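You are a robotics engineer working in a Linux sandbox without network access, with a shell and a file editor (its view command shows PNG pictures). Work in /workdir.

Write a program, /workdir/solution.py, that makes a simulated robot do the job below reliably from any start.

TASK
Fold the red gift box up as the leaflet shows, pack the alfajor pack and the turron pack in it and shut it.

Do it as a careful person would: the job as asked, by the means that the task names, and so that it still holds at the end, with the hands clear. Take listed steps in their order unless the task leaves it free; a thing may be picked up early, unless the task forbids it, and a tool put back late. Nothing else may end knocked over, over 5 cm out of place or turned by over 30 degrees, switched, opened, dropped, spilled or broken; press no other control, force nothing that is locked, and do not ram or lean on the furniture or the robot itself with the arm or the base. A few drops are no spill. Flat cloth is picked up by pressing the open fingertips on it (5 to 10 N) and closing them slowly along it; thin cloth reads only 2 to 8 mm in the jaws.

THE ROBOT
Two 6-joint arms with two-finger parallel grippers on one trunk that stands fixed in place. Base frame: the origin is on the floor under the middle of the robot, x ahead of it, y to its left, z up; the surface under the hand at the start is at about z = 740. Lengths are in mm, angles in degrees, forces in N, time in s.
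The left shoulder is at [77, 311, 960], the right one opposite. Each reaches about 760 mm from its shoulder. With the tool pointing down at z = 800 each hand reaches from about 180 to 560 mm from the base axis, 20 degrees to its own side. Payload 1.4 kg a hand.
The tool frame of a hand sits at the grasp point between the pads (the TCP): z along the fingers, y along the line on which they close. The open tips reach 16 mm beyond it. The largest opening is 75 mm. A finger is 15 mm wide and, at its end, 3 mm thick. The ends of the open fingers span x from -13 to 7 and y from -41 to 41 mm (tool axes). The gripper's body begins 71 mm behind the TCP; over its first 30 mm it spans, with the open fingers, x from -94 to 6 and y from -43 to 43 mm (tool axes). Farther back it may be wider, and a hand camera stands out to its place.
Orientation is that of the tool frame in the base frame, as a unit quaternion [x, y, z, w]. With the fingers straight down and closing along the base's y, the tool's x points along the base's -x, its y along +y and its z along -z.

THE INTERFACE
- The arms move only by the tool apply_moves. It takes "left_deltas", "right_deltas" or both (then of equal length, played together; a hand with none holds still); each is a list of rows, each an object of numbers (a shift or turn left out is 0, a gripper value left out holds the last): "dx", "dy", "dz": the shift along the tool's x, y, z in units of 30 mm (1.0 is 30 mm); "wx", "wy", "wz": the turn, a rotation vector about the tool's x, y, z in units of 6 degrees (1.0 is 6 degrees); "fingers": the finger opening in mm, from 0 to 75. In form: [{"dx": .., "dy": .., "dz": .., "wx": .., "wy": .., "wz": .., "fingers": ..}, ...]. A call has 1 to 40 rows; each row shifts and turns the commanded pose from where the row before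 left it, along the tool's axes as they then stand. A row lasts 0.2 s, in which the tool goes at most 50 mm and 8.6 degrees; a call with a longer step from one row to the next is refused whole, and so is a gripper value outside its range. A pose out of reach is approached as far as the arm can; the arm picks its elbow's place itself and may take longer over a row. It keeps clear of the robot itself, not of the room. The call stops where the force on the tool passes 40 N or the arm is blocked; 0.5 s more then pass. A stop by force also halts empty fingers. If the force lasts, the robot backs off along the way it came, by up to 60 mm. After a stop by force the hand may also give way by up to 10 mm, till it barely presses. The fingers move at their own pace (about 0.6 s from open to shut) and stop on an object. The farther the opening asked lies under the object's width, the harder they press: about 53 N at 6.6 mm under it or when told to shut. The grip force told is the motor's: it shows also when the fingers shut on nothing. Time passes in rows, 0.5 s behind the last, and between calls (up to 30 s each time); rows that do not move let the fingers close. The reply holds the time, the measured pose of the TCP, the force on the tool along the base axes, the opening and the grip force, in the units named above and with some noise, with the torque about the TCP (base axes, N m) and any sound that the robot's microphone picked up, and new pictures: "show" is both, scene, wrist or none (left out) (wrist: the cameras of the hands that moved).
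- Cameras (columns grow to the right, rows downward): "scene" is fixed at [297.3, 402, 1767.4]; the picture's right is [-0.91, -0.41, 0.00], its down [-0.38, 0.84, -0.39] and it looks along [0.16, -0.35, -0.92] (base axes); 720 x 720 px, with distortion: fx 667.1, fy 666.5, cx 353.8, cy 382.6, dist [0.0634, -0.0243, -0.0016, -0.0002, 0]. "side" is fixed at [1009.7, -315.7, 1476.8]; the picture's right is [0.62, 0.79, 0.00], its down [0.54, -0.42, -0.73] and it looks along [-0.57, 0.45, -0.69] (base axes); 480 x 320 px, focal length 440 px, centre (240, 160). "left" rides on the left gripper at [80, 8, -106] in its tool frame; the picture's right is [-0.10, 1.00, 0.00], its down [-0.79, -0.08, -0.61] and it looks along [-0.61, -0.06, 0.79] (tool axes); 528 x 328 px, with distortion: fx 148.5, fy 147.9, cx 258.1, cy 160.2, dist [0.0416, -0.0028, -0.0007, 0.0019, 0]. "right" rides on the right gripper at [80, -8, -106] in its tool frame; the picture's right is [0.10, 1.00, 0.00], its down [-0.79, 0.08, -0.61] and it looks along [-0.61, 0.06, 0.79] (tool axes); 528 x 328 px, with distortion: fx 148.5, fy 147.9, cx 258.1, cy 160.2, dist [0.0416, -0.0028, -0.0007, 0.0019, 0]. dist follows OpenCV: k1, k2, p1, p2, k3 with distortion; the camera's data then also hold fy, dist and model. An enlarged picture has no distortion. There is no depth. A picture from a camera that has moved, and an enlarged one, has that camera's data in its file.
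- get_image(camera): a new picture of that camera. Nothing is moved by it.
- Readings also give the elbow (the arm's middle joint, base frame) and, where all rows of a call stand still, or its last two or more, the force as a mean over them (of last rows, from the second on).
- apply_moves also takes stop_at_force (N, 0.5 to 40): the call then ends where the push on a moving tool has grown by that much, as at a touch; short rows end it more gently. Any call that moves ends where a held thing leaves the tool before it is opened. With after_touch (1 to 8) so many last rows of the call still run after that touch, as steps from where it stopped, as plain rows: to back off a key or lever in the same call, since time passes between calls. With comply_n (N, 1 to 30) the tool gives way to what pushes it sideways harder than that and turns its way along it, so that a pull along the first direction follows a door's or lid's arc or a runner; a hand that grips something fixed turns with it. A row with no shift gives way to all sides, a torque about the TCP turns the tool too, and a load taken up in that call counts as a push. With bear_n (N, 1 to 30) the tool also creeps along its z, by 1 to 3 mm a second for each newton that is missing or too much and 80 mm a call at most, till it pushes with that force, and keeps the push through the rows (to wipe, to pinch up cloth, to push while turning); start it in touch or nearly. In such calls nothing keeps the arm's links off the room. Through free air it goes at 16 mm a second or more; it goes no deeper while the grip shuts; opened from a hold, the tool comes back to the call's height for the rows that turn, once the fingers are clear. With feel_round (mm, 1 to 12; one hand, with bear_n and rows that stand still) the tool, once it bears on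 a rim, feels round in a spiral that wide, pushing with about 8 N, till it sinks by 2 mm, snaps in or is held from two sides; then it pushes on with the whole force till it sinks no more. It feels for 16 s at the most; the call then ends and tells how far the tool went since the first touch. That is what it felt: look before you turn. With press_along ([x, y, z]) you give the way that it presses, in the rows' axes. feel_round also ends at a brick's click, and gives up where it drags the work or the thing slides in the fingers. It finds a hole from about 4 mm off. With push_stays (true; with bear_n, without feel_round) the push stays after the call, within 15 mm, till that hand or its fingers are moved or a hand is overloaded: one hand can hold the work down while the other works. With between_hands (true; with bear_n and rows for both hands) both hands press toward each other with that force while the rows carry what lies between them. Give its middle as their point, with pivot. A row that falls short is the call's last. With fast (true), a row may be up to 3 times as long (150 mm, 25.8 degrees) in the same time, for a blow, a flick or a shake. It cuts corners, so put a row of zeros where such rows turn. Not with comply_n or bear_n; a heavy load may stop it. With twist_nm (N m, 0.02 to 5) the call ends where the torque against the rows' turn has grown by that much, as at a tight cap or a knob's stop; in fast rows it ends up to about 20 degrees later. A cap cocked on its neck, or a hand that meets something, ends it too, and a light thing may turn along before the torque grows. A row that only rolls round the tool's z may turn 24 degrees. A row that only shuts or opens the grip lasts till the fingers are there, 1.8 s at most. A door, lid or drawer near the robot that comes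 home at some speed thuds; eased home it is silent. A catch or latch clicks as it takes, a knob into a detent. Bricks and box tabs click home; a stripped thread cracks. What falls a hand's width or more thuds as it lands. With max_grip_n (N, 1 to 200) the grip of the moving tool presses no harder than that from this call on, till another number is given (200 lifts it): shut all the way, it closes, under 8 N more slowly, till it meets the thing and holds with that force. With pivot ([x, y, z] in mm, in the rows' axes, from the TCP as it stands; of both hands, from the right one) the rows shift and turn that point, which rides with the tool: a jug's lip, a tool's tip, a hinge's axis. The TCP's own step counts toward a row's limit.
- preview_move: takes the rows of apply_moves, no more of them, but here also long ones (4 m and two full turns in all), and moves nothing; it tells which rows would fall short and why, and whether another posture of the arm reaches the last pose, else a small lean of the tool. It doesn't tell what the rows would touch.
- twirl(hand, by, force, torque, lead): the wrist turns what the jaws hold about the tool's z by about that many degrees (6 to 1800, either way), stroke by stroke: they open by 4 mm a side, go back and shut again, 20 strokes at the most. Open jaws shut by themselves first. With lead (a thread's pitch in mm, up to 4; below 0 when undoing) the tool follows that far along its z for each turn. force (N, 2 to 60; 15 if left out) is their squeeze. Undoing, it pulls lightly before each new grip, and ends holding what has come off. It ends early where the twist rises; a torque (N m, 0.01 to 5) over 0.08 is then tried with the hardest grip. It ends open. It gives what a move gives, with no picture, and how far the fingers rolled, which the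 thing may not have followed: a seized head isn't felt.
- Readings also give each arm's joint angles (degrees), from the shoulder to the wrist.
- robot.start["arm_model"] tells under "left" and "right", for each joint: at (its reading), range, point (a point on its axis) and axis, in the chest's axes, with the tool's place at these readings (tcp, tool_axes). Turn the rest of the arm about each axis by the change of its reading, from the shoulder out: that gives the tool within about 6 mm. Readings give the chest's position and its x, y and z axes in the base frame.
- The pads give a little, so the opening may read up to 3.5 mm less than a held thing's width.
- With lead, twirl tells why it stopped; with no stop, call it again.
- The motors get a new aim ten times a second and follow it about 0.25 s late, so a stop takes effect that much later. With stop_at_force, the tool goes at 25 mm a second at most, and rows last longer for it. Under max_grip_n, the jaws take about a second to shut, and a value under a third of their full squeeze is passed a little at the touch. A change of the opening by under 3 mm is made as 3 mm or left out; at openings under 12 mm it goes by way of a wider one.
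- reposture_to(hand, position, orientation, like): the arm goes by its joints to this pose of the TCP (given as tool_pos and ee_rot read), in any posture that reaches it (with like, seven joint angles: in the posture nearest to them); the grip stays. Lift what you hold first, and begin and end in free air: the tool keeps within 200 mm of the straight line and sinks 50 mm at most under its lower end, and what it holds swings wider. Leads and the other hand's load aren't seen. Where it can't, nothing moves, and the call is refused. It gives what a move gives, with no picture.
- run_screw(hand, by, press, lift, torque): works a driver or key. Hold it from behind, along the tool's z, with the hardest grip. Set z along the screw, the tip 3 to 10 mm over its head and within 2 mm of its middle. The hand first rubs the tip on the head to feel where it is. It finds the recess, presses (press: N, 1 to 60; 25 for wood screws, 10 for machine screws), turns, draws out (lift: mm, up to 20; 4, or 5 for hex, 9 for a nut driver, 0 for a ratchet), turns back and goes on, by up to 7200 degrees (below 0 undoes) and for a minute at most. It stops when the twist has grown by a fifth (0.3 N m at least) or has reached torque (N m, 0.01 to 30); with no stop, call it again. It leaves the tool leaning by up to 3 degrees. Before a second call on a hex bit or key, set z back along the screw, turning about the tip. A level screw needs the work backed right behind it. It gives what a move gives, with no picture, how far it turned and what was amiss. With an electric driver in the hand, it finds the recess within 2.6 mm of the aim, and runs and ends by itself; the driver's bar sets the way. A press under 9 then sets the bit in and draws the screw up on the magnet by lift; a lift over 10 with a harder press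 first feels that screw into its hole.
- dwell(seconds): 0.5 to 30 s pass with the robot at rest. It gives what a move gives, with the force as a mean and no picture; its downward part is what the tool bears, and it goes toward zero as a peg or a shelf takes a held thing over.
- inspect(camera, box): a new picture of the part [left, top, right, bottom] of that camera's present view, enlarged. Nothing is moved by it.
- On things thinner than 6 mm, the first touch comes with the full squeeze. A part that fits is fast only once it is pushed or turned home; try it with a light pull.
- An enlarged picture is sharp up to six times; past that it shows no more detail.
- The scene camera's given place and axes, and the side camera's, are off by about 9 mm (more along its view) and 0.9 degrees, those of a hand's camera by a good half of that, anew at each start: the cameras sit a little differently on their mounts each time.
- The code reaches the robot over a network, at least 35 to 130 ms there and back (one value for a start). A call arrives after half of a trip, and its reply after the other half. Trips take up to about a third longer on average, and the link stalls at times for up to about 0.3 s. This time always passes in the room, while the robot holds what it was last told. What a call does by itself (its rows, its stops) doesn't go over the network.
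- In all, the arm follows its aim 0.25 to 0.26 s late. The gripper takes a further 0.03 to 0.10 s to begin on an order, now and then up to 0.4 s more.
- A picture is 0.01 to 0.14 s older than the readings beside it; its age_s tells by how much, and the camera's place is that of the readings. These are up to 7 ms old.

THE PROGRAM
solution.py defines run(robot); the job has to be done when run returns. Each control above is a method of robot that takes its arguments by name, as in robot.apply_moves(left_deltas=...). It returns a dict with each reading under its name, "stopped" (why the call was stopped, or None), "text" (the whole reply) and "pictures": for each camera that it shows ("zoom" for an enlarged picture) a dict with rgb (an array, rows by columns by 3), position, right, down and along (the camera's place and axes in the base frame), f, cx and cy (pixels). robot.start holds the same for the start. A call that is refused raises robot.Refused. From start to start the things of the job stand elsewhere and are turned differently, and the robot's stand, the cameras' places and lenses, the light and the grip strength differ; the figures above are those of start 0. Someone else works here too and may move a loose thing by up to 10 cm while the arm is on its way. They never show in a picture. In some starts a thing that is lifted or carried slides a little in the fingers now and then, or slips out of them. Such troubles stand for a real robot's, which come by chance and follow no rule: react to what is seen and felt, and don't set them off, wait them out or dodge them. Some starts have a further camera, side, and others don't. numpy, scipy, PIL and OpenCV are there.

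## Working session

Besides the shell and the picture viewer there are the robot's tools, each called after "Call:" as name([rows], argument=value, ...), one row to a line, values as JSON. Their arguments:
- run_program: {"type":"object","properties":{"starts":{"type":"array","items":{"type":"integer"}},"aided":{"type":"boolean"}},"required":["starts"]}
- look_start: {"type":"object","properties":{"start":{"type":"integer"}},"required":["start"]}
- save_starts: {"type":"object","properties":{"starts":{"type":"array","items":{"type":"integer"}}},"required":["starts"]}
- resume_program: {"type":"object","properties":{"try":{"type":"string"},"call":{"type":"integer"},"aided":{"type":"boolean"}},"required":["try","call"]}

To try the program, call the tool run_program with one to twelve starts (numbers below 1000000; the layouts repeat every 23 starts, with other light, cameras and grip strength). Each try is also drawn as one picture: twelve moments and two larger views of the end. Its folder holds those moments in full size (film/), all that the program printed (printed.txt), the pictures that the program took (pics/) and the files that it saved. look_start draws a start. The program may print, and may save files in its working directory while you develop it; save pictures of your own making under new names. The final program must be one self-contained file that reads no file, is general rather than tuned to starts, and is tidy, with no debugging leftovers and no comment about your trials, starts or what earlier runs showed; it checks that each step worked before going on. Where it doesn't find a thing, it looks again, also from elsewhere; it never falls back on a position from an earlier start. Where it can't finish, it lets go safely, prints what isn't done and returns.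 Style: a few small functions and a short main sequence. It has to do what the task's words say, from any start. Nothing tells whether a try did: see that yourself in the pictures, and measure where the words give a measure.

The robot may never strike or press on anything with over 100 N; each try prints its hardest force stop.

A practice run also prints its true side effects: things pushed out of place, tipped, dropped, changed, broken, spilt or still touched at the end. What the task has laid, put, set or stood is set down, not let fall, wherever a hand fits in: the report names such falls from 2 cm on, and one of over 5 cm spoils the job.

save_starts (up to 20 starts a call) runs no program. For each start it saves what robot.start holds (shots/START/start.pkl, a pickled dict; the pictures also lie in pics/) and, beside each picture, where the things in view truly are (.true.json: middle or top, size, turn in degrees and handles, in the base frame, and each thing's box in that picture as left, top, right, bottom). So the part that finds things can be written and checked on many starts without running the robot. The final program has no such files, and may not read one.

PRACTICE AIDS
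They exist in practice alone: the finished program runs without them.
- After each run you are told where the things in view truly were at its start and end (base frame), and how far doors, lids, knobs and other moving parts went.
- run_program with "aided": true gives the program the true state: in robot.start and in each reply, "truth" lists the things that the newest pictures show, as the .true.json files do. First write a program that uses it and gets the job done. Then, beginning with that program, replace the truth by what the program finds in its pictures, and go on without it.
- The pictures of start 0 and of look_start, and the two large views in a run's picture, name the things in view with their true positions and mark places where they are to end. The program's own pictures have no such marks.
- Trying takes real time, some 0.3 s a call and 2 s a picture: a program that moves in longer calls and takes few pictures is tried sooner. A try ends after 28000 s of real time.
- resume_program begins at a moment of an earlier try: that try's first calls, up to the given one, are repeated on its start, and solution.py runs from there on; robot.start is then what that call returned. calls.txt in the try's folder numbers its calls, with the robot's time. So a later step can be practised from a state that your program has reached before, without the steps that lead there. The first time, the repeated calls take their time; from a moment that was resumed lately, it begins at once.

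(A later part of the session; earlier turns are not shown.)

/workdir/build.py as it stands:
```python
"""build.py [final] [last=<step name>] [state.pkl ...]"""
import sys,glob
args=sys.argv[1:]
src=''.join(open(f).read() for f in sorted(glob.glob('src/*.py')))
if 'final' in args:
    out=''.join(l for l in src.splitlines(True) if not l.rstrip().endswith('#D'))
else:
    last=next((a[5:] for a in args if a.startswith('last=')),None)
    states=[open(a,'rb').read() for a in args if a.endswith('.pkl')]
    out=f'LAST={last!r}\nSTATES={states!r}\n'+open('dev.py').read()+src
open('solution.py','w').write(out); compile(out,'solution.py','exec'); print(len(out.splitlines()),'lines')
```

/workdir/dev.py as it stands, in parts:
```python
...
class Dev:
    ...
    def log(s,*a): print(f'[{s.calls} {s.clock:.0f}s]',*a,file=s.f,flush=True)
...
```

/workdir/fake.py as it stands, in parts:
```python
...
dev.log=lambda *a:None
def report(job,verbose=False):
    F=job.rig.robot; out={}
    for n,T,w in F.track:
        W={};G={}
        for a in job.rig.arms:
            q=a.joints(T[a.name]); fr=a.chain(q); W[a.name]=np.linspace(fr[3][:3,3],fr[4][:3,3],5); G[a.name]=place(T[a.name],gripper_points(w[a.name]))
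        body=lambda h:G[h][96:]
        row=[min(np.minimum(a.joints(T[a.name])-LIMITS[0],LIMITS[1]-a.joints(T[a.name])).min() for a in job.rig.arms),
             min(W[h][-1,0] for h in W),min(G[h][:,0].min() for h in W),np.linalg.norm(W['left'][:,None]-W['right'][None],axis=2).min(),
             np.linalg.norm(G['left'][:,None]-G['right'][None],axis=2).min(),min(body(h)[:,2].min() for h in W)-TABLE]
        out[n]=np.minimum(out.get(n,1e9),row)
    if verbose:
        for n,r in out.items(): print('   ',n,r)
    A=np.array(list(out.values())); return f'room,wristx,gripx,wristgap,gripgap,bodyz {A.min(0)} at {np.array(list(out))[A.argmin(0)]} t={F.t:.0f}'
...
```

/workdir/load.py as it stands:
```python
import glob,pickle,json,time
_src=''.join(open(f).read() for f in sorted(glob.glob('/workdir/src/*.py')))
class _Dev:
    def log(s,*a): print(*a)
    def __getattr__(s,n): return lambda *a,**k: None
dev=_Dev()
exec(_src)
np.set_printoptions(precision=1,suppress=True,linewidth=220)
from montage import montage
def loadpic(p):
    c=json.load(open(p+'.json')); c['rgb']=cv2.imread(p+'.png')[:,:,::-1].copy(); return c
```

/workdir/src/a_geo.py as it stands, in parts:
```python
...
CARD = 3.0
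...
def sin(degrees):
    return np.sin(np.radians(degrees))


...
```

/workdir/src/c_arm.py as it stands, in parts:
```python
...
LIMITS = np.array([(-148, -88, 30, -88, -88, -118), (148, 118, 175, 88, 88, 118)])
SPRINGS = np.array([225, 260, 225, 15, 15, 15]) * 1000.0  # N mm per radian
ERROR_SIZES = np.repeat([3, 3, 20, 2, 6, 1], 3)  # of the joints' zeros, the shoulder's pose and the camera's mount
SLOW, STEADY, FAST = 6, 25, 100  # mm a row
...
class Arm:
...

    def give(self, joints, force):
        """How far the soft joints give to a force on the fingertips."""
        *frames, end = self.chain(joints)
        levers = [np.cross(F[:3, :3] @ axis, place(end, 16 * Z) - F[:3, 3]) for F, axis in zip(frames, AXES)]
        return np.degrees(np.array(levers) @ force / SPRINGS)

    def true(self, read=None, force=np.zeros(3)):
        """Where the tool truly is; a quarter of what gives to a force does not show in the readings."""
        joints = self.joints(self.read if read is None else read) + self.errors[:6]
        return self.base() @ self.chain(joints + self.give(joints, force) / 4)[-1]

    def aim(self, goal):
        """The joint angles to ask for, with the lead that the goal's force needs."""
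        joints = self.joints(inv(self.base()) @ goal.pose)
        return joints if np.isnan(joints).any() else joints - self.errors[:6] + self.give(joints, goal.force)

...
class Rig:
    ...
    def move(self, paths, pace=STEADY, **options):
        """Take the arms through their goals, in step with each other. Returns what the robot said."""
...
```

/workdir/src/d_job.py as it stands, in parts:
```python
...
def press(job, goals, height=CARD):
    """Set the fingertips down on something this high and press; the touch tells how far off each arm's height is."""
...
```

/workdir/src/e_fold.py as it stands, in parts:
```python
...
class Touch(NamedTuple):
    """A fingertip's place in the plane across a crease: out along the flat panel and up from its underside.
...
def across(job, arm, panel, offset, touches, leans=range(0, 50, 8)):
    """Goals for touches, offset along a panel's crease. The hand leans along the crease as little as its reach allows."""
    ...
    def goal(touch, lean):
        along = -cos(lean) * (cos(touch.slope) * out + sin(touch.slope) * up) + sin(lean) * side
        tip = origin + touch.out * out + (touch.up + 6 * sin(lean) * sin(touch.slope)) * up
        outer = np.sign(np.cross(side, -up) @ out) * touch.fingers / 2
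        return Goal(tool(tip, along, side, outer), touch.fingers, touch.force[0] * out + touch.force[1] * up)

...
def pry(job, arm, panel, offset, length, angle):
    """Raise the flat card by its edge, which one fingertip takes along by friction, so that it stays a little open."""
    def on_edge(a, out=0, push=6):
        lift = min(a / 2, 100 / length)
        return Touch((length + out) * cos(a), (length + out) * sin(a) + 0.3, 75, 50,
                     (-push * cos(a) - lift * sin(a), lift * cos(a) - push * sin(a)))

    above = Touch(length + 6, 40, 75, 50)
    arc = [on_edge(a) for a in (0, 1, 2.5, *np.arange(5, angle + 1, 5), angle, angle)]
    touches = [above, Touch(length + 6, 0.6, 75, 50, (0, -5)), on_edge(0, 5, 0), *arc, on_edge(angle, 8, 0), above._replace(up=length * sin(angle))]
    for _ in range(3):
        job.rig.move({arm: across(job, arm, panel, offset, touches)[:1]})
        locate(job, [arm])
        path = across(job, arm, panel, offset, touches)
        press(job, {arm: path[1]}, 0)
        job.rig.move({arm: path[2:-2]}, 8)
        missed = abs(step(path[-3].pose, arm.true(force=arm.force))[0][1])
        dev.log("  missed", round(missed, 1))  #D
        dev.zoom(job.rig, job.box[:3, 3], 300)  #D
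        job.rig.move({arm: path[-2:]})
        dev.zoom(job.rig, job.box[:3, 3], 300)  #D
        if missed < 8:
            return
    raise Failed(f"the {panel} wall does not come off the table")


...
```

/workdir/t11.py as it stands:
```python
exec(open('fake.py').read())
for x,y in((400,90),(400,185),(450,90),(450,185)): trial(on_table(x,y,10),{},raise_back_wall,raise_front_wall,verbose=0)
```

```bash
cd /workdir && python3 - <<'E'
s=open('src/c_arm.py').read()
s=s.replace("SPRINGS = np.array([225, 260, 225, 15, 15, 15]) * 1000.0  # N mm per radian","""SPRINGS = np.array([235, 265, 235, 18.5, 18.5, 18.5]) * 1e3  # N mm per radian
UNREAD_SPRINGS = np.repeat([1100e3, 250e3], 3)  # the part of that give which the readings do not show""")
s=s.replace("def give(self, joints, force):","def give(self, joints, force, springs):").replace("@ force / SPRINGS)","@ force / springs)")
s=s.replace('''        """Where the tool truly is; a quarter of what gives to a force does not show in the readings."""
''','').replace("self.give(joints, force) / 4","self.give(joints, force, UNREAD_SPRINGS)").replace("self.give(joints, goal.force)","self.give(joints, goal.force, SPRINGS)")
open('src/c_arm.py','w').write(s)
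s=open('src/e_fold.py').read()
s=s.replace('''    arc = [on_edge(a) for a in (0, 1, 2.5, *np.arange(5, angle + 1, 5), angle, angle)]
    touches = [above, Touch(length + 6, 0.6, 75, 50, (0, -5)), on_edge(0, 5, 0), *arc, on_edge(angle, 8, 0), above._replace(up=length * sin(angle))]
''','''    meet = [Touch(length + out, 0.6, 75, 50, force) for out, force in ((5, (0, -5)), (3, (-1, -3)), (0, (-3, -3)), (0, (-7, -2)), (0, (-7, -2)))]
    arc = [on_edge(a) for a in (0, 120 / length, *np.arange(5, angle + 1, 5), angle, angle)]
    touches = [above, *meet, *arc, on_edge(angle, 8, 0), above._replace(up=length * sin(angle))]
''')
s=s.replace('''        job.rig.move({arm: path[2:-2]}, 8)
''','''        path = across(job, arm, panel, offset, touches)
        job.rig.move({arm: path[2:6]}, SLOW)
        job.rig.move({arm: path[6:-2]}, 8)
''')
open('src/e_fold.py','w').write(s)
s=open('fake.py').read()
s=s.replace("def report(","_pry=pry\ndef pry(*a):\n    global abs\n    abs=lambda v:0 if np.ndim(v)==0 else np.abs(v)\n    _pry(*a); del abs\n_press=press\ndef press(job,goals,height=CARD):\n    _press(job,goals,height)\n    for a in goals: a.drop=0\ndef report(")
open('fake.py','w').write(s)
E
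python3 t11.py; python3 build.py runs/021_start6/state_raise_back_wall.pkl
cat > lg.sh <<'E'
#!/bin/bash
# lg.sh [grep-v pattern]: log of the newest run dir
d=$(ls -d /workdir/runs/* | tail -1); echo $d $(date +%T); grep -v -E "${1:-^$}" $d/log.txt | cut -c1-230 | sed 's/  */ /g'
E
chmod +x lg.sh
```

```text
[400.  90.] room,wristx,gripx,wristgap,gripgap,bodyz [  9.1 278.4 161.6 186.1  23.2  -1.5] at [10  1  1 15 25  3] t=61
[400. 185.] room,wristx,gripx,wristgap,gripgap,bodyz [  7.2 241.6 156.8 187.9  22.9  -8.9] at [10 10  1 15 25  3] t=63
[450.  90.] room,wristx,gripx,wristgap,gripgap,bodyz [ 10.5 283.6 166.8 187.1  23.1  -4.2] at [10  1  1 15 25  3] t=61
[450. 185.] room,wristx,gripx,wristgap,gripgap,bodyz [  8.6 276.9 161.4 177.2  21.1  -9.9] at [10  1  1 15 25  3] t=63
849 lines
<string>:358: RuntimeWarning: invalid value encountered in arccos
```

Call:
resume_program(try="021_start6", call=52, aided=true)

```text
start 6: the program ran to its end; ended at 150 s after 65 calls; force stops 0; side effects: sweet box is still touched; picture: runs/023_start6/film.png
truly, at the start (base frame, mm): red gift box middle [442.0, 113.0, 741.0], turned -122.0 degrees; alfajor pack middle [537.0, -306.0, 758.0], turned 93.0 degrees; red gift box inside top [445.0, 111.0, 743.0], turned -122.0 degrees; turron pack middle [447.0, -311.0, 758.0], turned 93.0 degrees; red gift box left front ear middle [427.0, 260.0, 741.0], turned to -0.0 degrees (shut 90.0, open 0.0); sweets board middle [492.0, -308.0, 744.0], turned 93.0 degrees; red gift box front wall middle [365.0, 161.0, 741.0], turned to 0.0 degrees (shut 90.0, open 0.0); red gift box left inner wall middle [546.0, 281.0, 741.0], turned to 0.0 degrees (shut 90.0, open 0.0); red gift box left wall top middle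 [528.0, 251.0, 741.0], turned to 0.0 degrees (shut 90.0, open 0.0); red gift box left outer wall middle [509.0, 220.0, 741.0], turned to -0.0 degrees (shut 90.0, open 0.0)
truly, at the end (base frame, mm): red gift box middle [406.0, 98.0, 741.0], turned 6.0 degrees; alfajor pack middle [537.0, -306.0, 758.0], turned 93.0 degrees; red gift box inside top [406.0, 102.0, 743.0], turned 6.0 degrees; turron pack middle [447.0, -311.0, 758.0], turned 93.0 degrees; red gift box front wall middle [416.0, 7.0, 742.0], turned to -0.0 degrees (shut 90.0, open 0.0); red gift box back wall middle [396.0, 188.0, 750.0], turned to 15.5 degrees (shut 90.0, open 0.0); red gift box left outer wall middle [281.0, 84.0, 742.0], turned to 0.5 degrees (shut 90.0, open 0.0); red gift box left back ear middle [281.0, 173.0, 750.0], turned to 0.2 degrees (shut 90.0, open 0.0); red gift box lid middle [393.0, 212.0, 816.0], turned to 81.0 degrees (shut 90.0, open 0.0); red gift box left front ear middle [301.0, -5.0, 742.0], turned to 0.4 degrees (shut 90.0, open 0.0); red gift box left lid wing middle [288.0, 201.0, 817.0], turned to -1.1 degrees (shut 90.0, open 0.0); red gift box left wall top middle [245.0, 80.0, 742.0], turned to 0.0 degrees (shut 90.0, open 0.0); red gift box right front ear middle [532.0, 21.0, 742.0], turned to 0.2 degrees (shut 90.0, open 0.0); red gift box left inner wall middle [210.0, 76.0, 742.0], turned to -0.1 degrees (shut 90.0, open 0.0); red gift box right back ear middle [512.0, 199.0, 750.0], turned to 0.2 degrees (shut 90.0, open 0.0); red gift box right outer wall middle [531.0, 112.0, 742.0], turned to 0.1 degrees (shut 90.0, open 0.0)
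truly, parts that move: red gift box left front ear turns from 90 (shut) to 0 (open) degrees: -0 at the start, -0 to 0.4 on the way, 0.4 at the end; red gift box front wall turns from 90 (shut) to 0 (open) degrees: 0 at the start, 0 to 0.3 on the way, -0 at the end; red gift box left inner wall turns from 90 (shut) to 0 (open) degrees: 0 at the start, -0.1 to 0 on the way, -0.1 at the end; red gift box left wall top turns from 90 (shut) to 0 (open) degrees: 0 at the start, 0 to 0 on the way, 0 at the end; red gift box left outer wall turns from 90 (shut) to 0 (open) degrees: -0 at the start, -0 to 0.8 on the way, 0.5 at the end; red gift box right front ear turns from 90 (shut) to 0 (open) degrees: -0 at the start, -0 to 0.2 on the way, 0.2 at the end; red gift box tuck flap turns from 90 (shut) to 0 (open) degrees: -0 at the start, -22.3 to 4.3 on the way, -9 at the end; red gift box right outer wall turns from 90 (shut) to 0 (open) degrees: 0.1 at the start, 0 to 0.1 on the way, 0.1 at the end
Stopped while raise_front_wall: the front wall does not come off the table. Not done: raise_front_wall.
```

```bash
/workdir/lg.sh
```

```text
/workdir/runs/023_start6 20:58:01
[53 0s] === state before raise_back_wall call 53
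[54 67s] R tip [398.5 68.7 794.6] off [-0.3 1.5 -0.4] F [-0.6 0.9 1.3] w 0.0
[54 67s] L tip [369. 370.1 797.6] off [1. 1.5 1.1] F [-1. 0. 0.4] w 49.6
[55 67s] scene fit [396. 92.3] 5.8 [248, 248] {}
[56 68s] R tip [399. 69. 750.1] off [ 0.4 1.6 -0.9] F [-1.6 -0.6 0.6] w 0.0
[57 70s] R tip [399.3 69.2 744.7] off [ 0.7 1.8 -0.3] F [ 0.8 -1. 14.5] w 0.0
[57 70s] drop right -3.0
[58 70s] L tip [368.2 371.1 788.9] off [0.3 1.9 2.5] F [-0.7 1. 0.3] w 49.6
[59 70s] scene fit [396.1 92.2] 5.8 [252, 252] {}
[60 70s] hand fit [395.8 94.9] 5.8 136 {}
[61 72s] L tip [367.3 372.5 753.7] off [-0.6 1.8 0.6] F [-1.3 0.3 -0.1] w 49.6
[62 73s] L tip [369.9 372.9 749. ] off [2. 2.2 1.9] F [ 1.9 0.8 10.7] w 49.6
[62 73s] drop left 3.8
[63 75s] L tip [369. 364.2 747.6] off [ 0.6 -1.5 0.6] F [1.5 5. 2.8] w 50.0
[64 80s] L tip [370.4 323.8 864. ] off [ -1.1 -10.2 -1.5] F [-0.3 -0.2 -0.6] w 49.6
[64 80s] missed 8.6
[66 81s] L tip [366.9 370.8 865.5] off [-0.9 -0.9 0.4] F [-1.7 0.3 -0.2] w 49.6
[68 83s] L tip [367. 372.9 787.6] off [-0.8 1.2 1.1] F [-0.6 -0.8 0.1] w 49.6
[69 83s] scene fit [396. 92.2] 5.8 [248, 248] {}
[70 83s] hand fit [394.9 95.1] 5.7 74 {}
[71 84s] L tip [366.5 372. 754.7] off [-0.8 1. 1.6] F [0.6 0.2 1.5] w 49.6
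[72 85s] L tip [367. 372.8 746.5] off [-0.3 1.8 -0.6] F [-0.4 -0.3 5.3] w 49.6
[72 85s] drop left 3.4
[73 87s] L tip [367.9 363.6 748.1] off [ 0. -2.4 1.1] F [1.2 4.8 3.8] w 50.0
[74 92s] L tip [371. 330.7 862.3] off [ 0. -3.7 -3.2] F [-1. 2.4 -1. ] w 50.0
[74 92s] missed 2.4
[75 92s] truth ([403.0, 103.0, 741.0], 8.0, 0) {'tuck flap': 4.3, 'lid': 13.5, 'back wall': 18.6}
[76 93s] L tip [365.8 372.8 865.8] off [-1.5 0.8 0.6] F [-0.7 -1. 0. ] w 49.6
[77 93s] truth ([403.0, 103.0, 741.0], 8.0, 0) {'lid': -1.2, 'back wall': 1.9}
[78 102s] L tip [390.7 171.8 803.1] off [-2.4 58.8 19.9] F [0.6 3. 0.4] w 0.0
[79 104s] L tip [393.8 114.2 788.8] off [0.7 1.3 5.6] F [-4.5 8.1 10.5] w 0.0
[80 104s] truth ([406.0, 97.0, 741.0], 6.0, 0) {'tuck flap': -21.2, 'lid': 137.3, 'back wall': 40.4, 'right lid wing': -3.6, 'left lid wing': -3.5}
[82 114s] L tip [374. 304.2 851.6] off [-0.1 1.1 -0.3] F [-0.8 -0.7 0.1] w 0.0
[83 114s] truth ([406.0, 97.0, 741.0], 6.0, 0) {'tuck flap': -9.0, 'lid': 81.4, 'back wall': 15.2, 'left lid wing': -1.2}
[83 114s] scene fit [399. 84.8] 4.1 [159, 186] {'back': 92, 'lid': -32, 'flap': 38}
[84 116s] R tip [396.7 64.3 828.7] off [-0.7 0.1 -1.7] F [-1.8 -0.8 0.1] w 0.0
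[84 116s] === state before raise_front_wall call 84
[85 118s] L tip [ 427.9 89.2 1000.2] off [-1.1 2.2 0.2] F [-1.3 1.1 -0.4] w 0.0
[86 119s] L tip [372.3 110.2 777.3] off [-0. 2.2 0.9] F [0.2 0.4 0.7] w 0.0
[86 119s] R tip [382.1 -22.8 806.8] off [ 0.5 -0.2 0.3] F [ 0.9 0.8 -0.3] w 49.6
[87 120s] L tip [370.4 109.8 753.5] off [-1.9 1.8 1.1] F [-0.6 0.4 0.5] w 0.0
[88 121s] L tip [367.2 110.8 744.4] off [-5.1 2.9 -2. ] F [-0.6 0.2 13.4] w 0.0
[88 121s] drop left 1.4
[89 122s] R tip [380.5 -22.8 787.8] off [-1.1 -0.3 1.3] F [-1.1 -1.1 0.1] w 49.6
[90 122s] truth ([406.0, 97.0, 741.0], 6.0, 0) {'lid': 81.4, 'back wall': 15.2, 'left lid wing': -1.2}
[90 122s] scene fit [398.9 85.1] 4.0 [188, 187] {}
[91 122s] truth ([406.0, 97.0, 741.0], 6.0, 0) {'lid': 81.4, 'back wall': 15.2, 'left lid wing': -1.2}
[91 122s] hand fit [402.3 87.1] 4.2 67 {}
[92 123s] R tip [384.6 -18.6 754. ] off [-0.4 0.6 0.9] F [-0.3 0.2 0.6] w 49.6
[93 124s] R tip [384.9 -19.3 747.7] off [-0.1 -0. 0.6] F [ 0.3 -0.4 7.8] w 49.6
[93 124s] drop right -2.3
[94 126s] R tip [384.9 -13. 746.9] off [ 0.2 1.3 -0.2] F [ 1.6 -5.4 3.2] w 50.3
[95 130s] R tip [384.6 16.6 791.3] off [ 1.3 11.9 -1.4] F [ 0.6 -0.9 -0.8] w 49.6
[95 130s] missed 10.4
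[96 130s] truth ([406.0, 97.0, 741.0], 6.0, 0) {'lid': 81.1, 'back wall': 15.4, 'left lid wing': -1.2}
[97 131s] R tip [383.1 -18.6 791.4] off [-2. 1.7 -1.1] F [-1.6 -0.8 0.4] w 49.6
[98 131s] truth ([406.0, 97.0, 741.0], 6.0, 0) {'lid': 81.1, 'back wall': 15.4, 'left lid wing': -1.2}
[99 132s] R tip [384.2 -18.8 787.4] off [-0.9 1.4 0.9] F [0. 0.6 0.7] w 49.6
[100 132s] truth ([406.0, 97.0, 741.0], 6.0, 0) {'lid': 81.1, 'back wall': 15.4, 'left lid wing': -1.2}
[100 132s] scene fit [399. 85.7] 4.1 [190, 190] {}
[101 132s] truth ([406.0, 97.0, 741.0], 6.0, 0) {'lid': 81.1, 'back wall': 15.4, 'left lid wing': -1.2}
[101 132s] hand fit [402.9 87. ] 4.3 62 {}
[102 133s] R tip [386.7 -17.7 753. ] off [ 0.9 1.8 -0.1] F [0.1 0.6 1. ] w 49.6
[103 134s] R tip [386.5 -19.3 747.1] off [0.8 0.1 0. ] F [0.6 0.9 6.8] w 49.6
[103 134s] drop right -2.2
[104 136s] R tip [385.5 -13.1 746.8] off [ 0.1 1.3 -0.3] F [ 1.7 -4.6 1.9] w 50.3
[105 140s] R tip [384.4 17.6 792.3] off [ 0.4 13.1 -0.4] F [-1.7 -0.7 -0.8] w 49.6
[105 140s] missed 11.8
[106 140s] truth ([406.0, 98.0, 741.0], 6.0, 0) {'lid': 81.0, 'back wall': 15.4, 'left lid wing': -1.1}
[107 141s] R tip [385.1 -18.7 790.5] off [-0.7 1.7 -1.9] F [ 1.4 0.9 -0.5] w 49.6
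[108 141s] truth ([406.0, 98.0, 741.0], 6.0, 0) {'lid': 81.0, 'back wall': 15.4, 'left lid wing': -1.1}
[109 142s] R tip [385.2 -19.5 785.7] off [-0.6 0.9 -0.8] F [-0.2 -0.2 -0.7] w 49.6
[110 142s] truth ([406.0, 98.0, 741.0], 6.0, 0) {'lid': 81.0, 'back wall': 15.4, 'left lid wing': -1.1}
[110 142s] scene fit [399. 86.1] 4.1 [189, 189] {}
[111 142s] truth ([406.0, 98.0, 741.0], 6.0, 0) {'lid': 81.0, 'back wall': 15.4, 'left lid wing': -1.1}
[111 142s] hand fit [403.7 86.7] 4.3 62 {}
[112 143s] R tip [386.9 -18.2 753.3] off [0.3 1.6 0.2] F [-0.1 -0.2 0.8] w 49.6
[113 144s] R tip [387.7 -20. 747.1] off [ 1.1 -0.2 -0. ] F [ 0.2 -1.3 8.4] w 49.6
[113 144s] drop right -2.1
[114 146s] R tip [386.4 -11.9 747.5] off [0.2 2.8 0.4] F [ 2.3 -3.1 2.5] w 50.3
[115 149s] R tip [386.1 17.2 792. ] off [ 1.3 13. -0.7] F [0.1 0.3 0.6] w 49.6
[115 149s] missed 11.5
[116 149s] truth ([406.0, 98.0, 741.0], 6.0, 0) {'lid': 81.0, 'back wall': 15.5, 'left lid wing': -1.1}
[117 150s] R tip [386.2 -20.5 789.9] off [-0.4 0.2 -2.5] F [ 1.9 1.2 -0.2] w 49.6
[118 150s] truth ([406.0, 98.0, 741.0], 6.0, 0) {'lid': 81.0, 'back wall': 15.5, 'left lid wing': -1.1}
[118 150s] FAILED raise_front_wall the front wall does not come off the table
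```

```bash
cd /workdir; ls; wc -l src/*.py; cat src/a_geo.py
```

```text
build.py
cal0.pkl
cal13.pkl
cal18.pkl
clear_rows.pkl
dev.py
exp.py
fake.py
fitclear.py
fitclear2.py
fitk.py
kin.py
lg.sh
lib0.py
load.py
montage.py
pics
runs
shots
solution.py
src
start0
t.py
t1.py
t10.py
t11.py
t12.py
t2.py
t3.py
t4.py
t5.py
t6.py
t7.py
t8.py
t9.py
util.py
v
vis.py
  115 src/a_geo.py
  167 src/b_vis.py
  181 src/c_arm.py
  180 src/d_job.py
  128 src/e_fold.py
   20 src/z_main.py
  791 total
"""Fold the red gift box as its leaflet shows, pack the alfajor and the turron in it and shut it."""
from itertools import zip_longest
from typing import NamedTuple

import cv2
import numpy as np
from scipy.ndimage import map_coordinates
from scipy.optimize import least_squares
from scipy.signal import fftconvolve
from scipy.spatial.transform import Rotation

TABLE = 740.0
CARD = 3.0
X, Y, Z = np.eye(3)


class Failed(Exception):
    """A step did not work and the job cannot go on."""


# ---------------------------------------------------------------- poses (4 x 4 matrices, mm and degrees)

def sin(degrees):
    return np.sin(np.radians(degrees))


def cos(degrees):
    return np.cos(np.radians(degrees))


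def unit(v):
    return np.asarray(v, float) / np.linalg.norm(v)


def pose(shift=(0, 0, 0), turn=(0, 0, 0)):
    T = np.eye(4)
    T[:3, :3] = cv2.Rodrigues(np.radians(np.asarray(turn, float)))[0]
    T[:3, 3] = shift
    return T


def about(point, turn):
    """A turn round an axis through the point."""
    return pose(point, turn) @ pose(-np.asarray(point, float))


def on_table(x, y, yaw):
    return pose((x, y, TABLE), yaw * Z)


def place(T, points):
    return np.asarray(points, float) @ T[:3, :3].T + T[:3, 3]


def step(A, B):
    """Shift and turn from A to B, in A's axes."""
    D = inv(A) @ B
    return D[:3, 3], Rotation.from_matrix(D[:3, :3]).as_rotvec(degrees=True)


def yaw_of(T):
    return np.degrees(np.arctan2(T[1, 0], T[0, 0]))


def wrap(angle):
    return (angle + 180) % 360 - 180


inv = np.linalg.inv


# ---------------------------------------------------------------- the box
# Box axes: origin under the middle of the floor, x along its length, y toward the lid, z up.
# A panel is (parent, point on its crease, way it points when flat, outline on the flat blank).

def mirrored(half):
    return half + [(-x, y) for x, y in reversed(half)]


def make_panels():
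    wall = [(90.8, 59), (90.8, 124)]
    ear = [(90, 62.7), (144.7, 62.7), (144.7, 105.8), (120.3, 119.7), (90, 121.8)]
    wing = [(82, 125.8), (96, 130.5), (109.4, 138.2), (123.5, 153.6), (137.4, 176), (137.4, 212), (82, 231.3)]
    panels = {
        "floor": (None, (0, 0), Y, mirrored([(93.2, -59), (93.2, 59)])),
        "front": ("floor", (0, -59), -Y, mirrored([(x, -y) for x, y in wall] + [(10.6, -124), (7.5, -116.5), (1, -113.5)])),
        "back": ("floor", (0, 59), Y, mirrored(wall)),
        "lid": ("back", (0, 124.2), Y, mirrored([(82.4, 124.2), (82.4, 238.8)])),
        "flap": ("lid", (0, 239), Y, mirrored([(77.1, 239), (77.1, 275), (74.3, 286), (66.5, 293.8), (54.5, 296.4)])),
    }
    for name, s in (("left", -1), ("right", 1)):
        for part, parent, crease, outline in (
                ("front ear", "front", 90, [(x, -y) for x, y in ear]),
                ("back ear", "back", 90, ear),
                ("outer", "floor", 93.2, [(93.2, -60.3), (158.6, -60.3), (158.6, 60.3), (93.2, 60.3)]),
                ("top", name + " outer", 158.3, [(158.3, -56.4), (165.1, -56.1), (165.1, 56.1), (158.3, 56.4)]),
                ("inner", name + " top", 165.1, [(165.1, -56.1), (228, -53), (228, 53), (165.1, 56.1)]),
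                ("wing", "lid", 82, wing)):
            panels[f"{name} {part}"] = (parent, (s * crease, 0), s * X, [(s * x, y) for x, y in outline])
    return panels


PANELS = make_panels()
OUTLINES = {name: np.array([(x, y, CARD / 2) for x, y in panel[3]]) for name, panel in PANELS.items()}
BLANK = np.concatenate(list(OUTLINES.values()))


def fold(box, angles):
    """Where each panel of the flat blank gets to, with the box at this pose and these creases bent."""
    frames = {None: box}
    for name, (parent, crease, way, _) in PANELS.items():
        frames[name] = frames[parent]
        if angles.get(name):
            frames[name] = frames[parent] @ about((*crease, CARD / 2), angles[name] * np.array([way[1], -way[0], 0]))
    return frames
```

```bash
cd /workdir; cat src/c_arm.py
```

```text
# ---------------------------------------------------------------- the arms

LINKS = np.array([(20, 0, 0), (0, 0, 264), (-60, 0, 245), (0, 0, 74), (0, 0, 0), (44, 0, 166.3)])
AXES = np.array([Z, Y, Y, Y, X, Z])
LIMITS = np.array([(-148, -88, 30, -88, -88, -118), (148, 118, 175, 88, 88, 118)])
SPRINGS = np.array([235, 265, 235, 18.5, 18.5, 18.5]) * 1e3  # N mm per radian
UNREAD_SPRINGS = np.repeat([1100e3, 250e3], 3)  # the part of that give which the readings do not show
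ERROR_SIZES = np.repeat([3, 3, 20, 2, 6, 1], 3)  # of the joints' zeros, the shoulder's pose and the camera's mount
SLOW, STEADY, FAST = 6, 25, 100  # mm a row


class Goal(NamedTuple):
    """A true pose of the tool, the fingers' opening, and the force that the tool is to put on what it touches there."""
    pose: np.ndarray
    fingers: float = None
    force: np.ndarray = np.zeros(3)


def tool(tip, along, bulge, finger=0):
    """The tool with its tip at a point; finger is the y of that point on the tool, bulge the way its body stands out."""
    z = unit(along)
    y = unit(np.cross(bulge, z))
    T = pose(tip)
    T[:3, :3] = np.c_[np.cross(y, z), y, z]
    return T @ pose((-1, -finger, -16))


def tip_height(T, opening):
    corners = [(x, y * (opening / 2 + 2.5), 16) for x in (-5, 7) for y in (-1, 1)]
    return place(T, corners)[:, 2].min() - TABLE


def resting(T, opening, height):
    """The pose shifted so that the lowest corner of the fingertips is this high above the table."""
    return pose((height - tip_height(T, opening)) * Z) @ T


def raised(T, by):
    return pose(by * Z) @ T


class Arm:
    """An arm's kinematics, with the errors by which its true poses differ from the ones it reads."""

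    def __init__(self, name, side):
        self.name, self.side = name, side
        self.shoulder = np.array([60, 300 * side, 960])
        self.errors = np.zeros(18)
        self.drop = 0
        self.command = self.read = self.force = self.opening = None

    def take(self, reading):
        self.read = pose(reading[self.name + "_tool_pos"])
        self.read[:3, :3] = Rotation.from_quat(reading[self.name + "_ee_rot"]).as_matrix()
        self.force = np.array(reading[self.name + "_contact_force"])
        self.opening = reading[self.name + "_gripper_width"]

    def chain(self, joints):
        """The frames of the six joints and of the tool."""
        frames = [pose(self.shoulder)]
        for angle, axis, link in zip(joints, AXES, LINKS):
            frames.append(frames[-1] @ pose(turn=angle * axis) @ pose(link))
        return frames

    def joints(self, T):
        """The joint angles that give this pose; not numbers if it is out of reach."""
        wrist = place(T, -LINKS[5]) - self.shoulder
        bearing = np.degrees(np.arctan2(wrist[1], wrist[0]))
        pitch, roll, spin = Rotation.from_matrix((pose(turn=-bearing * Z) @ T)[:3, :3]).as_euler("YXZ", degrees=True)
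        pitch = (pitch + 30) % 360 - 30
        out, up = np.hypot(*wrist[:2]) - 20 - 74 * sin(pitch), wrist[2] - 74 * cos(pitch)
        upper, fore = np.linalg.norm(LINKS[1:3], axis=1)
        bend = (out ** 2 + up ** 2 - upper ** 2 - fore ** 2) / (2 * upper * fore)
        bend = np.arccos(bend) if abs(bend) < 1 else np.nan
        lift = np.degrees(np.arctan2(out, up) - np.arctan2(fore * np.sin(bend), upper + fore * np.cos(bend)))
        elbow = np.degrees(bend + np.arctan2(60, 245))
        return np.array([bearing, lift, elbow, pitch - lift - elbow, roll, spin])

    def base(self):
        return pose(self.errors[6:9] - self.drop * Z) @ about(self.shoulder, self.errors[9:12])

    def give(self, joints, force, springs):
        """How far the soft joints give to a force on the fingertips."""
        *frames, end = self.chain(joints)
        levers = [np.cross(F[:3, :3] @ axis, place(end, 16 * Z) - F[:3, 3]) for F, axis in zip(frames, AXES)]
        return np.degrees(np.array(levers) @ force / springs)

    def true(self, read=None, force=np.zeros(3)):
        joints = self.joints(self.read if read is None else read) + self.errors[:6]
        return self.base() @ self.chain(joints + self.give(joints, force, UNREAD_SPRINGS))[-1]

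    def aim(self, goal):
        """The joint angles to ask for, with the lead that the goal's force needs."""
        joints = self.joints(inv(self.base()) @ goal.pose)
        return joints if np.isnan(joints).any() else joints - self.errors[:6] + self.give(joints, goal.force, SPRINGS)

    def room(self, goal):
        """The degrees that the joints have left at this goal."""
        joints = self.aim(goal)
        return np.nan_to_num(np.minimum(joints - LIMITS[0], LIMITS[1] - joints).min(), nan=-90)

    def rows(self, goal, count):
        """Rows that take the command to the goal, by the joints."""
        if self.room(goal) < 0:
            raise Failed(f"the {self.name} hand cannot reach {goal.pose[:3, 3].round()}")
        poses = [self.chain(q)[-1] for q in np.linspace(self.joints(self.command), self.aim(goal), count + 1)]
        steps = [step(A, B) for A, B in zip(poses, poses[1:])]
        fingers = {} if goal.fingers is None else {"fingers": float(goal.fingers)}
        return [dict(zip(("dx", "dy", "dz", "wx", "wy", "wz"), np.r_[shift / 30, turn / 6].tolist()), **fingers)
                for shift, turn in steps], poses[-1]

    def row_count(self, goal, pace):
        rows, _ = self.rows(goal, 4)
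        sizes = np.linalg.norm(np.array([list(row.values())[:6] for row in rows]).reshape(-1, 2, 3), axis=2) * (30, 6)
        return max(1, int(np.ceil(4 * (sizes / (pace, np.interp(pace, (SLOW, STEADY, FAST), (4, 7, 20)))).max() - 0.01)))

    def parked(self):
        return Goal(tool((230, 480 * self.side, 965), -Z, (cos(50), self.side * sin(50), 0)))


class Rig:
    """Both arms and the cameras."""

    def __init__(self, robot):
        self.robot = robot
        self.arms = self.left, self.right = Arm("left", 1), Arm("right", -1)
        self.scene_pose = None
        self.take(robot.start, rebase=True)

    def take(self, reading, rebase=False):
        for arm in self.arms:
            arm.take(reading)
            if rebase:
                arm.command = arm.read

    def move(self, paths, pace=STEADY, **options):
        """Take the arms through their goals, in step with each other. Returns what the robot said."""
        rows = {arm: [] for arm in paths}
        for goals in zip_longest(*paths.values()):
            legs = [(arm, goal) for arm, goal in zip(paths, goals) if goal]
            count = max(arm.row_count(goal, pace) for arm, goal in legs)
            for arm, goal in legs:
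                more, arm.command = arm.rows(goal, count)
                rows[arm] += more
        total = max(map(len, rows.values()))
        said = ""
        for first in range(0, total, 40):
            deltas = {arm.name + "_deltas": (rows[arm] + [{"dx": 0}] * total)[first:min(first + 40, total)] for arm in paths}
            reply = self.robot.apply_moves(**deltas, fast=pace > STEADY, **options)
            said += reply["text"]
            short = reply["stopped"] or "short by" in reply["text"]
            self.take(reply, rebase=short)
            dev.moved(self, paths, reply)  #D
            if short:
                raise Failed("a move was cut short: " + (reply["stopped"] or "a pose was out of reach"))
        return said

    def wait(self, seconds):
        self.take(self.robot.dwell(seconds=seconds))

    def picture(self, camera):
        """A view with the pose that the robot states for it."""
        reply = self.robot.get_image(camera=camera)
        dev.saw(reply)  #D
        return View(reply["pictures"][camera])

    def scene_view(self):
        view = self.picture("scene")
        view.pose = self.scene_pose
        return view

    def hand_view(self, arm):
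        view = self.picture(arm.name)
        view.pose = camera_pose(arm, arm.read, view.pose)
        return view


def camera_pose(arm, read, stated):
    return arm.true(read) @ inv(read) @ stated @ pose(arm.errors[12:15], arm.errors[15:])
```

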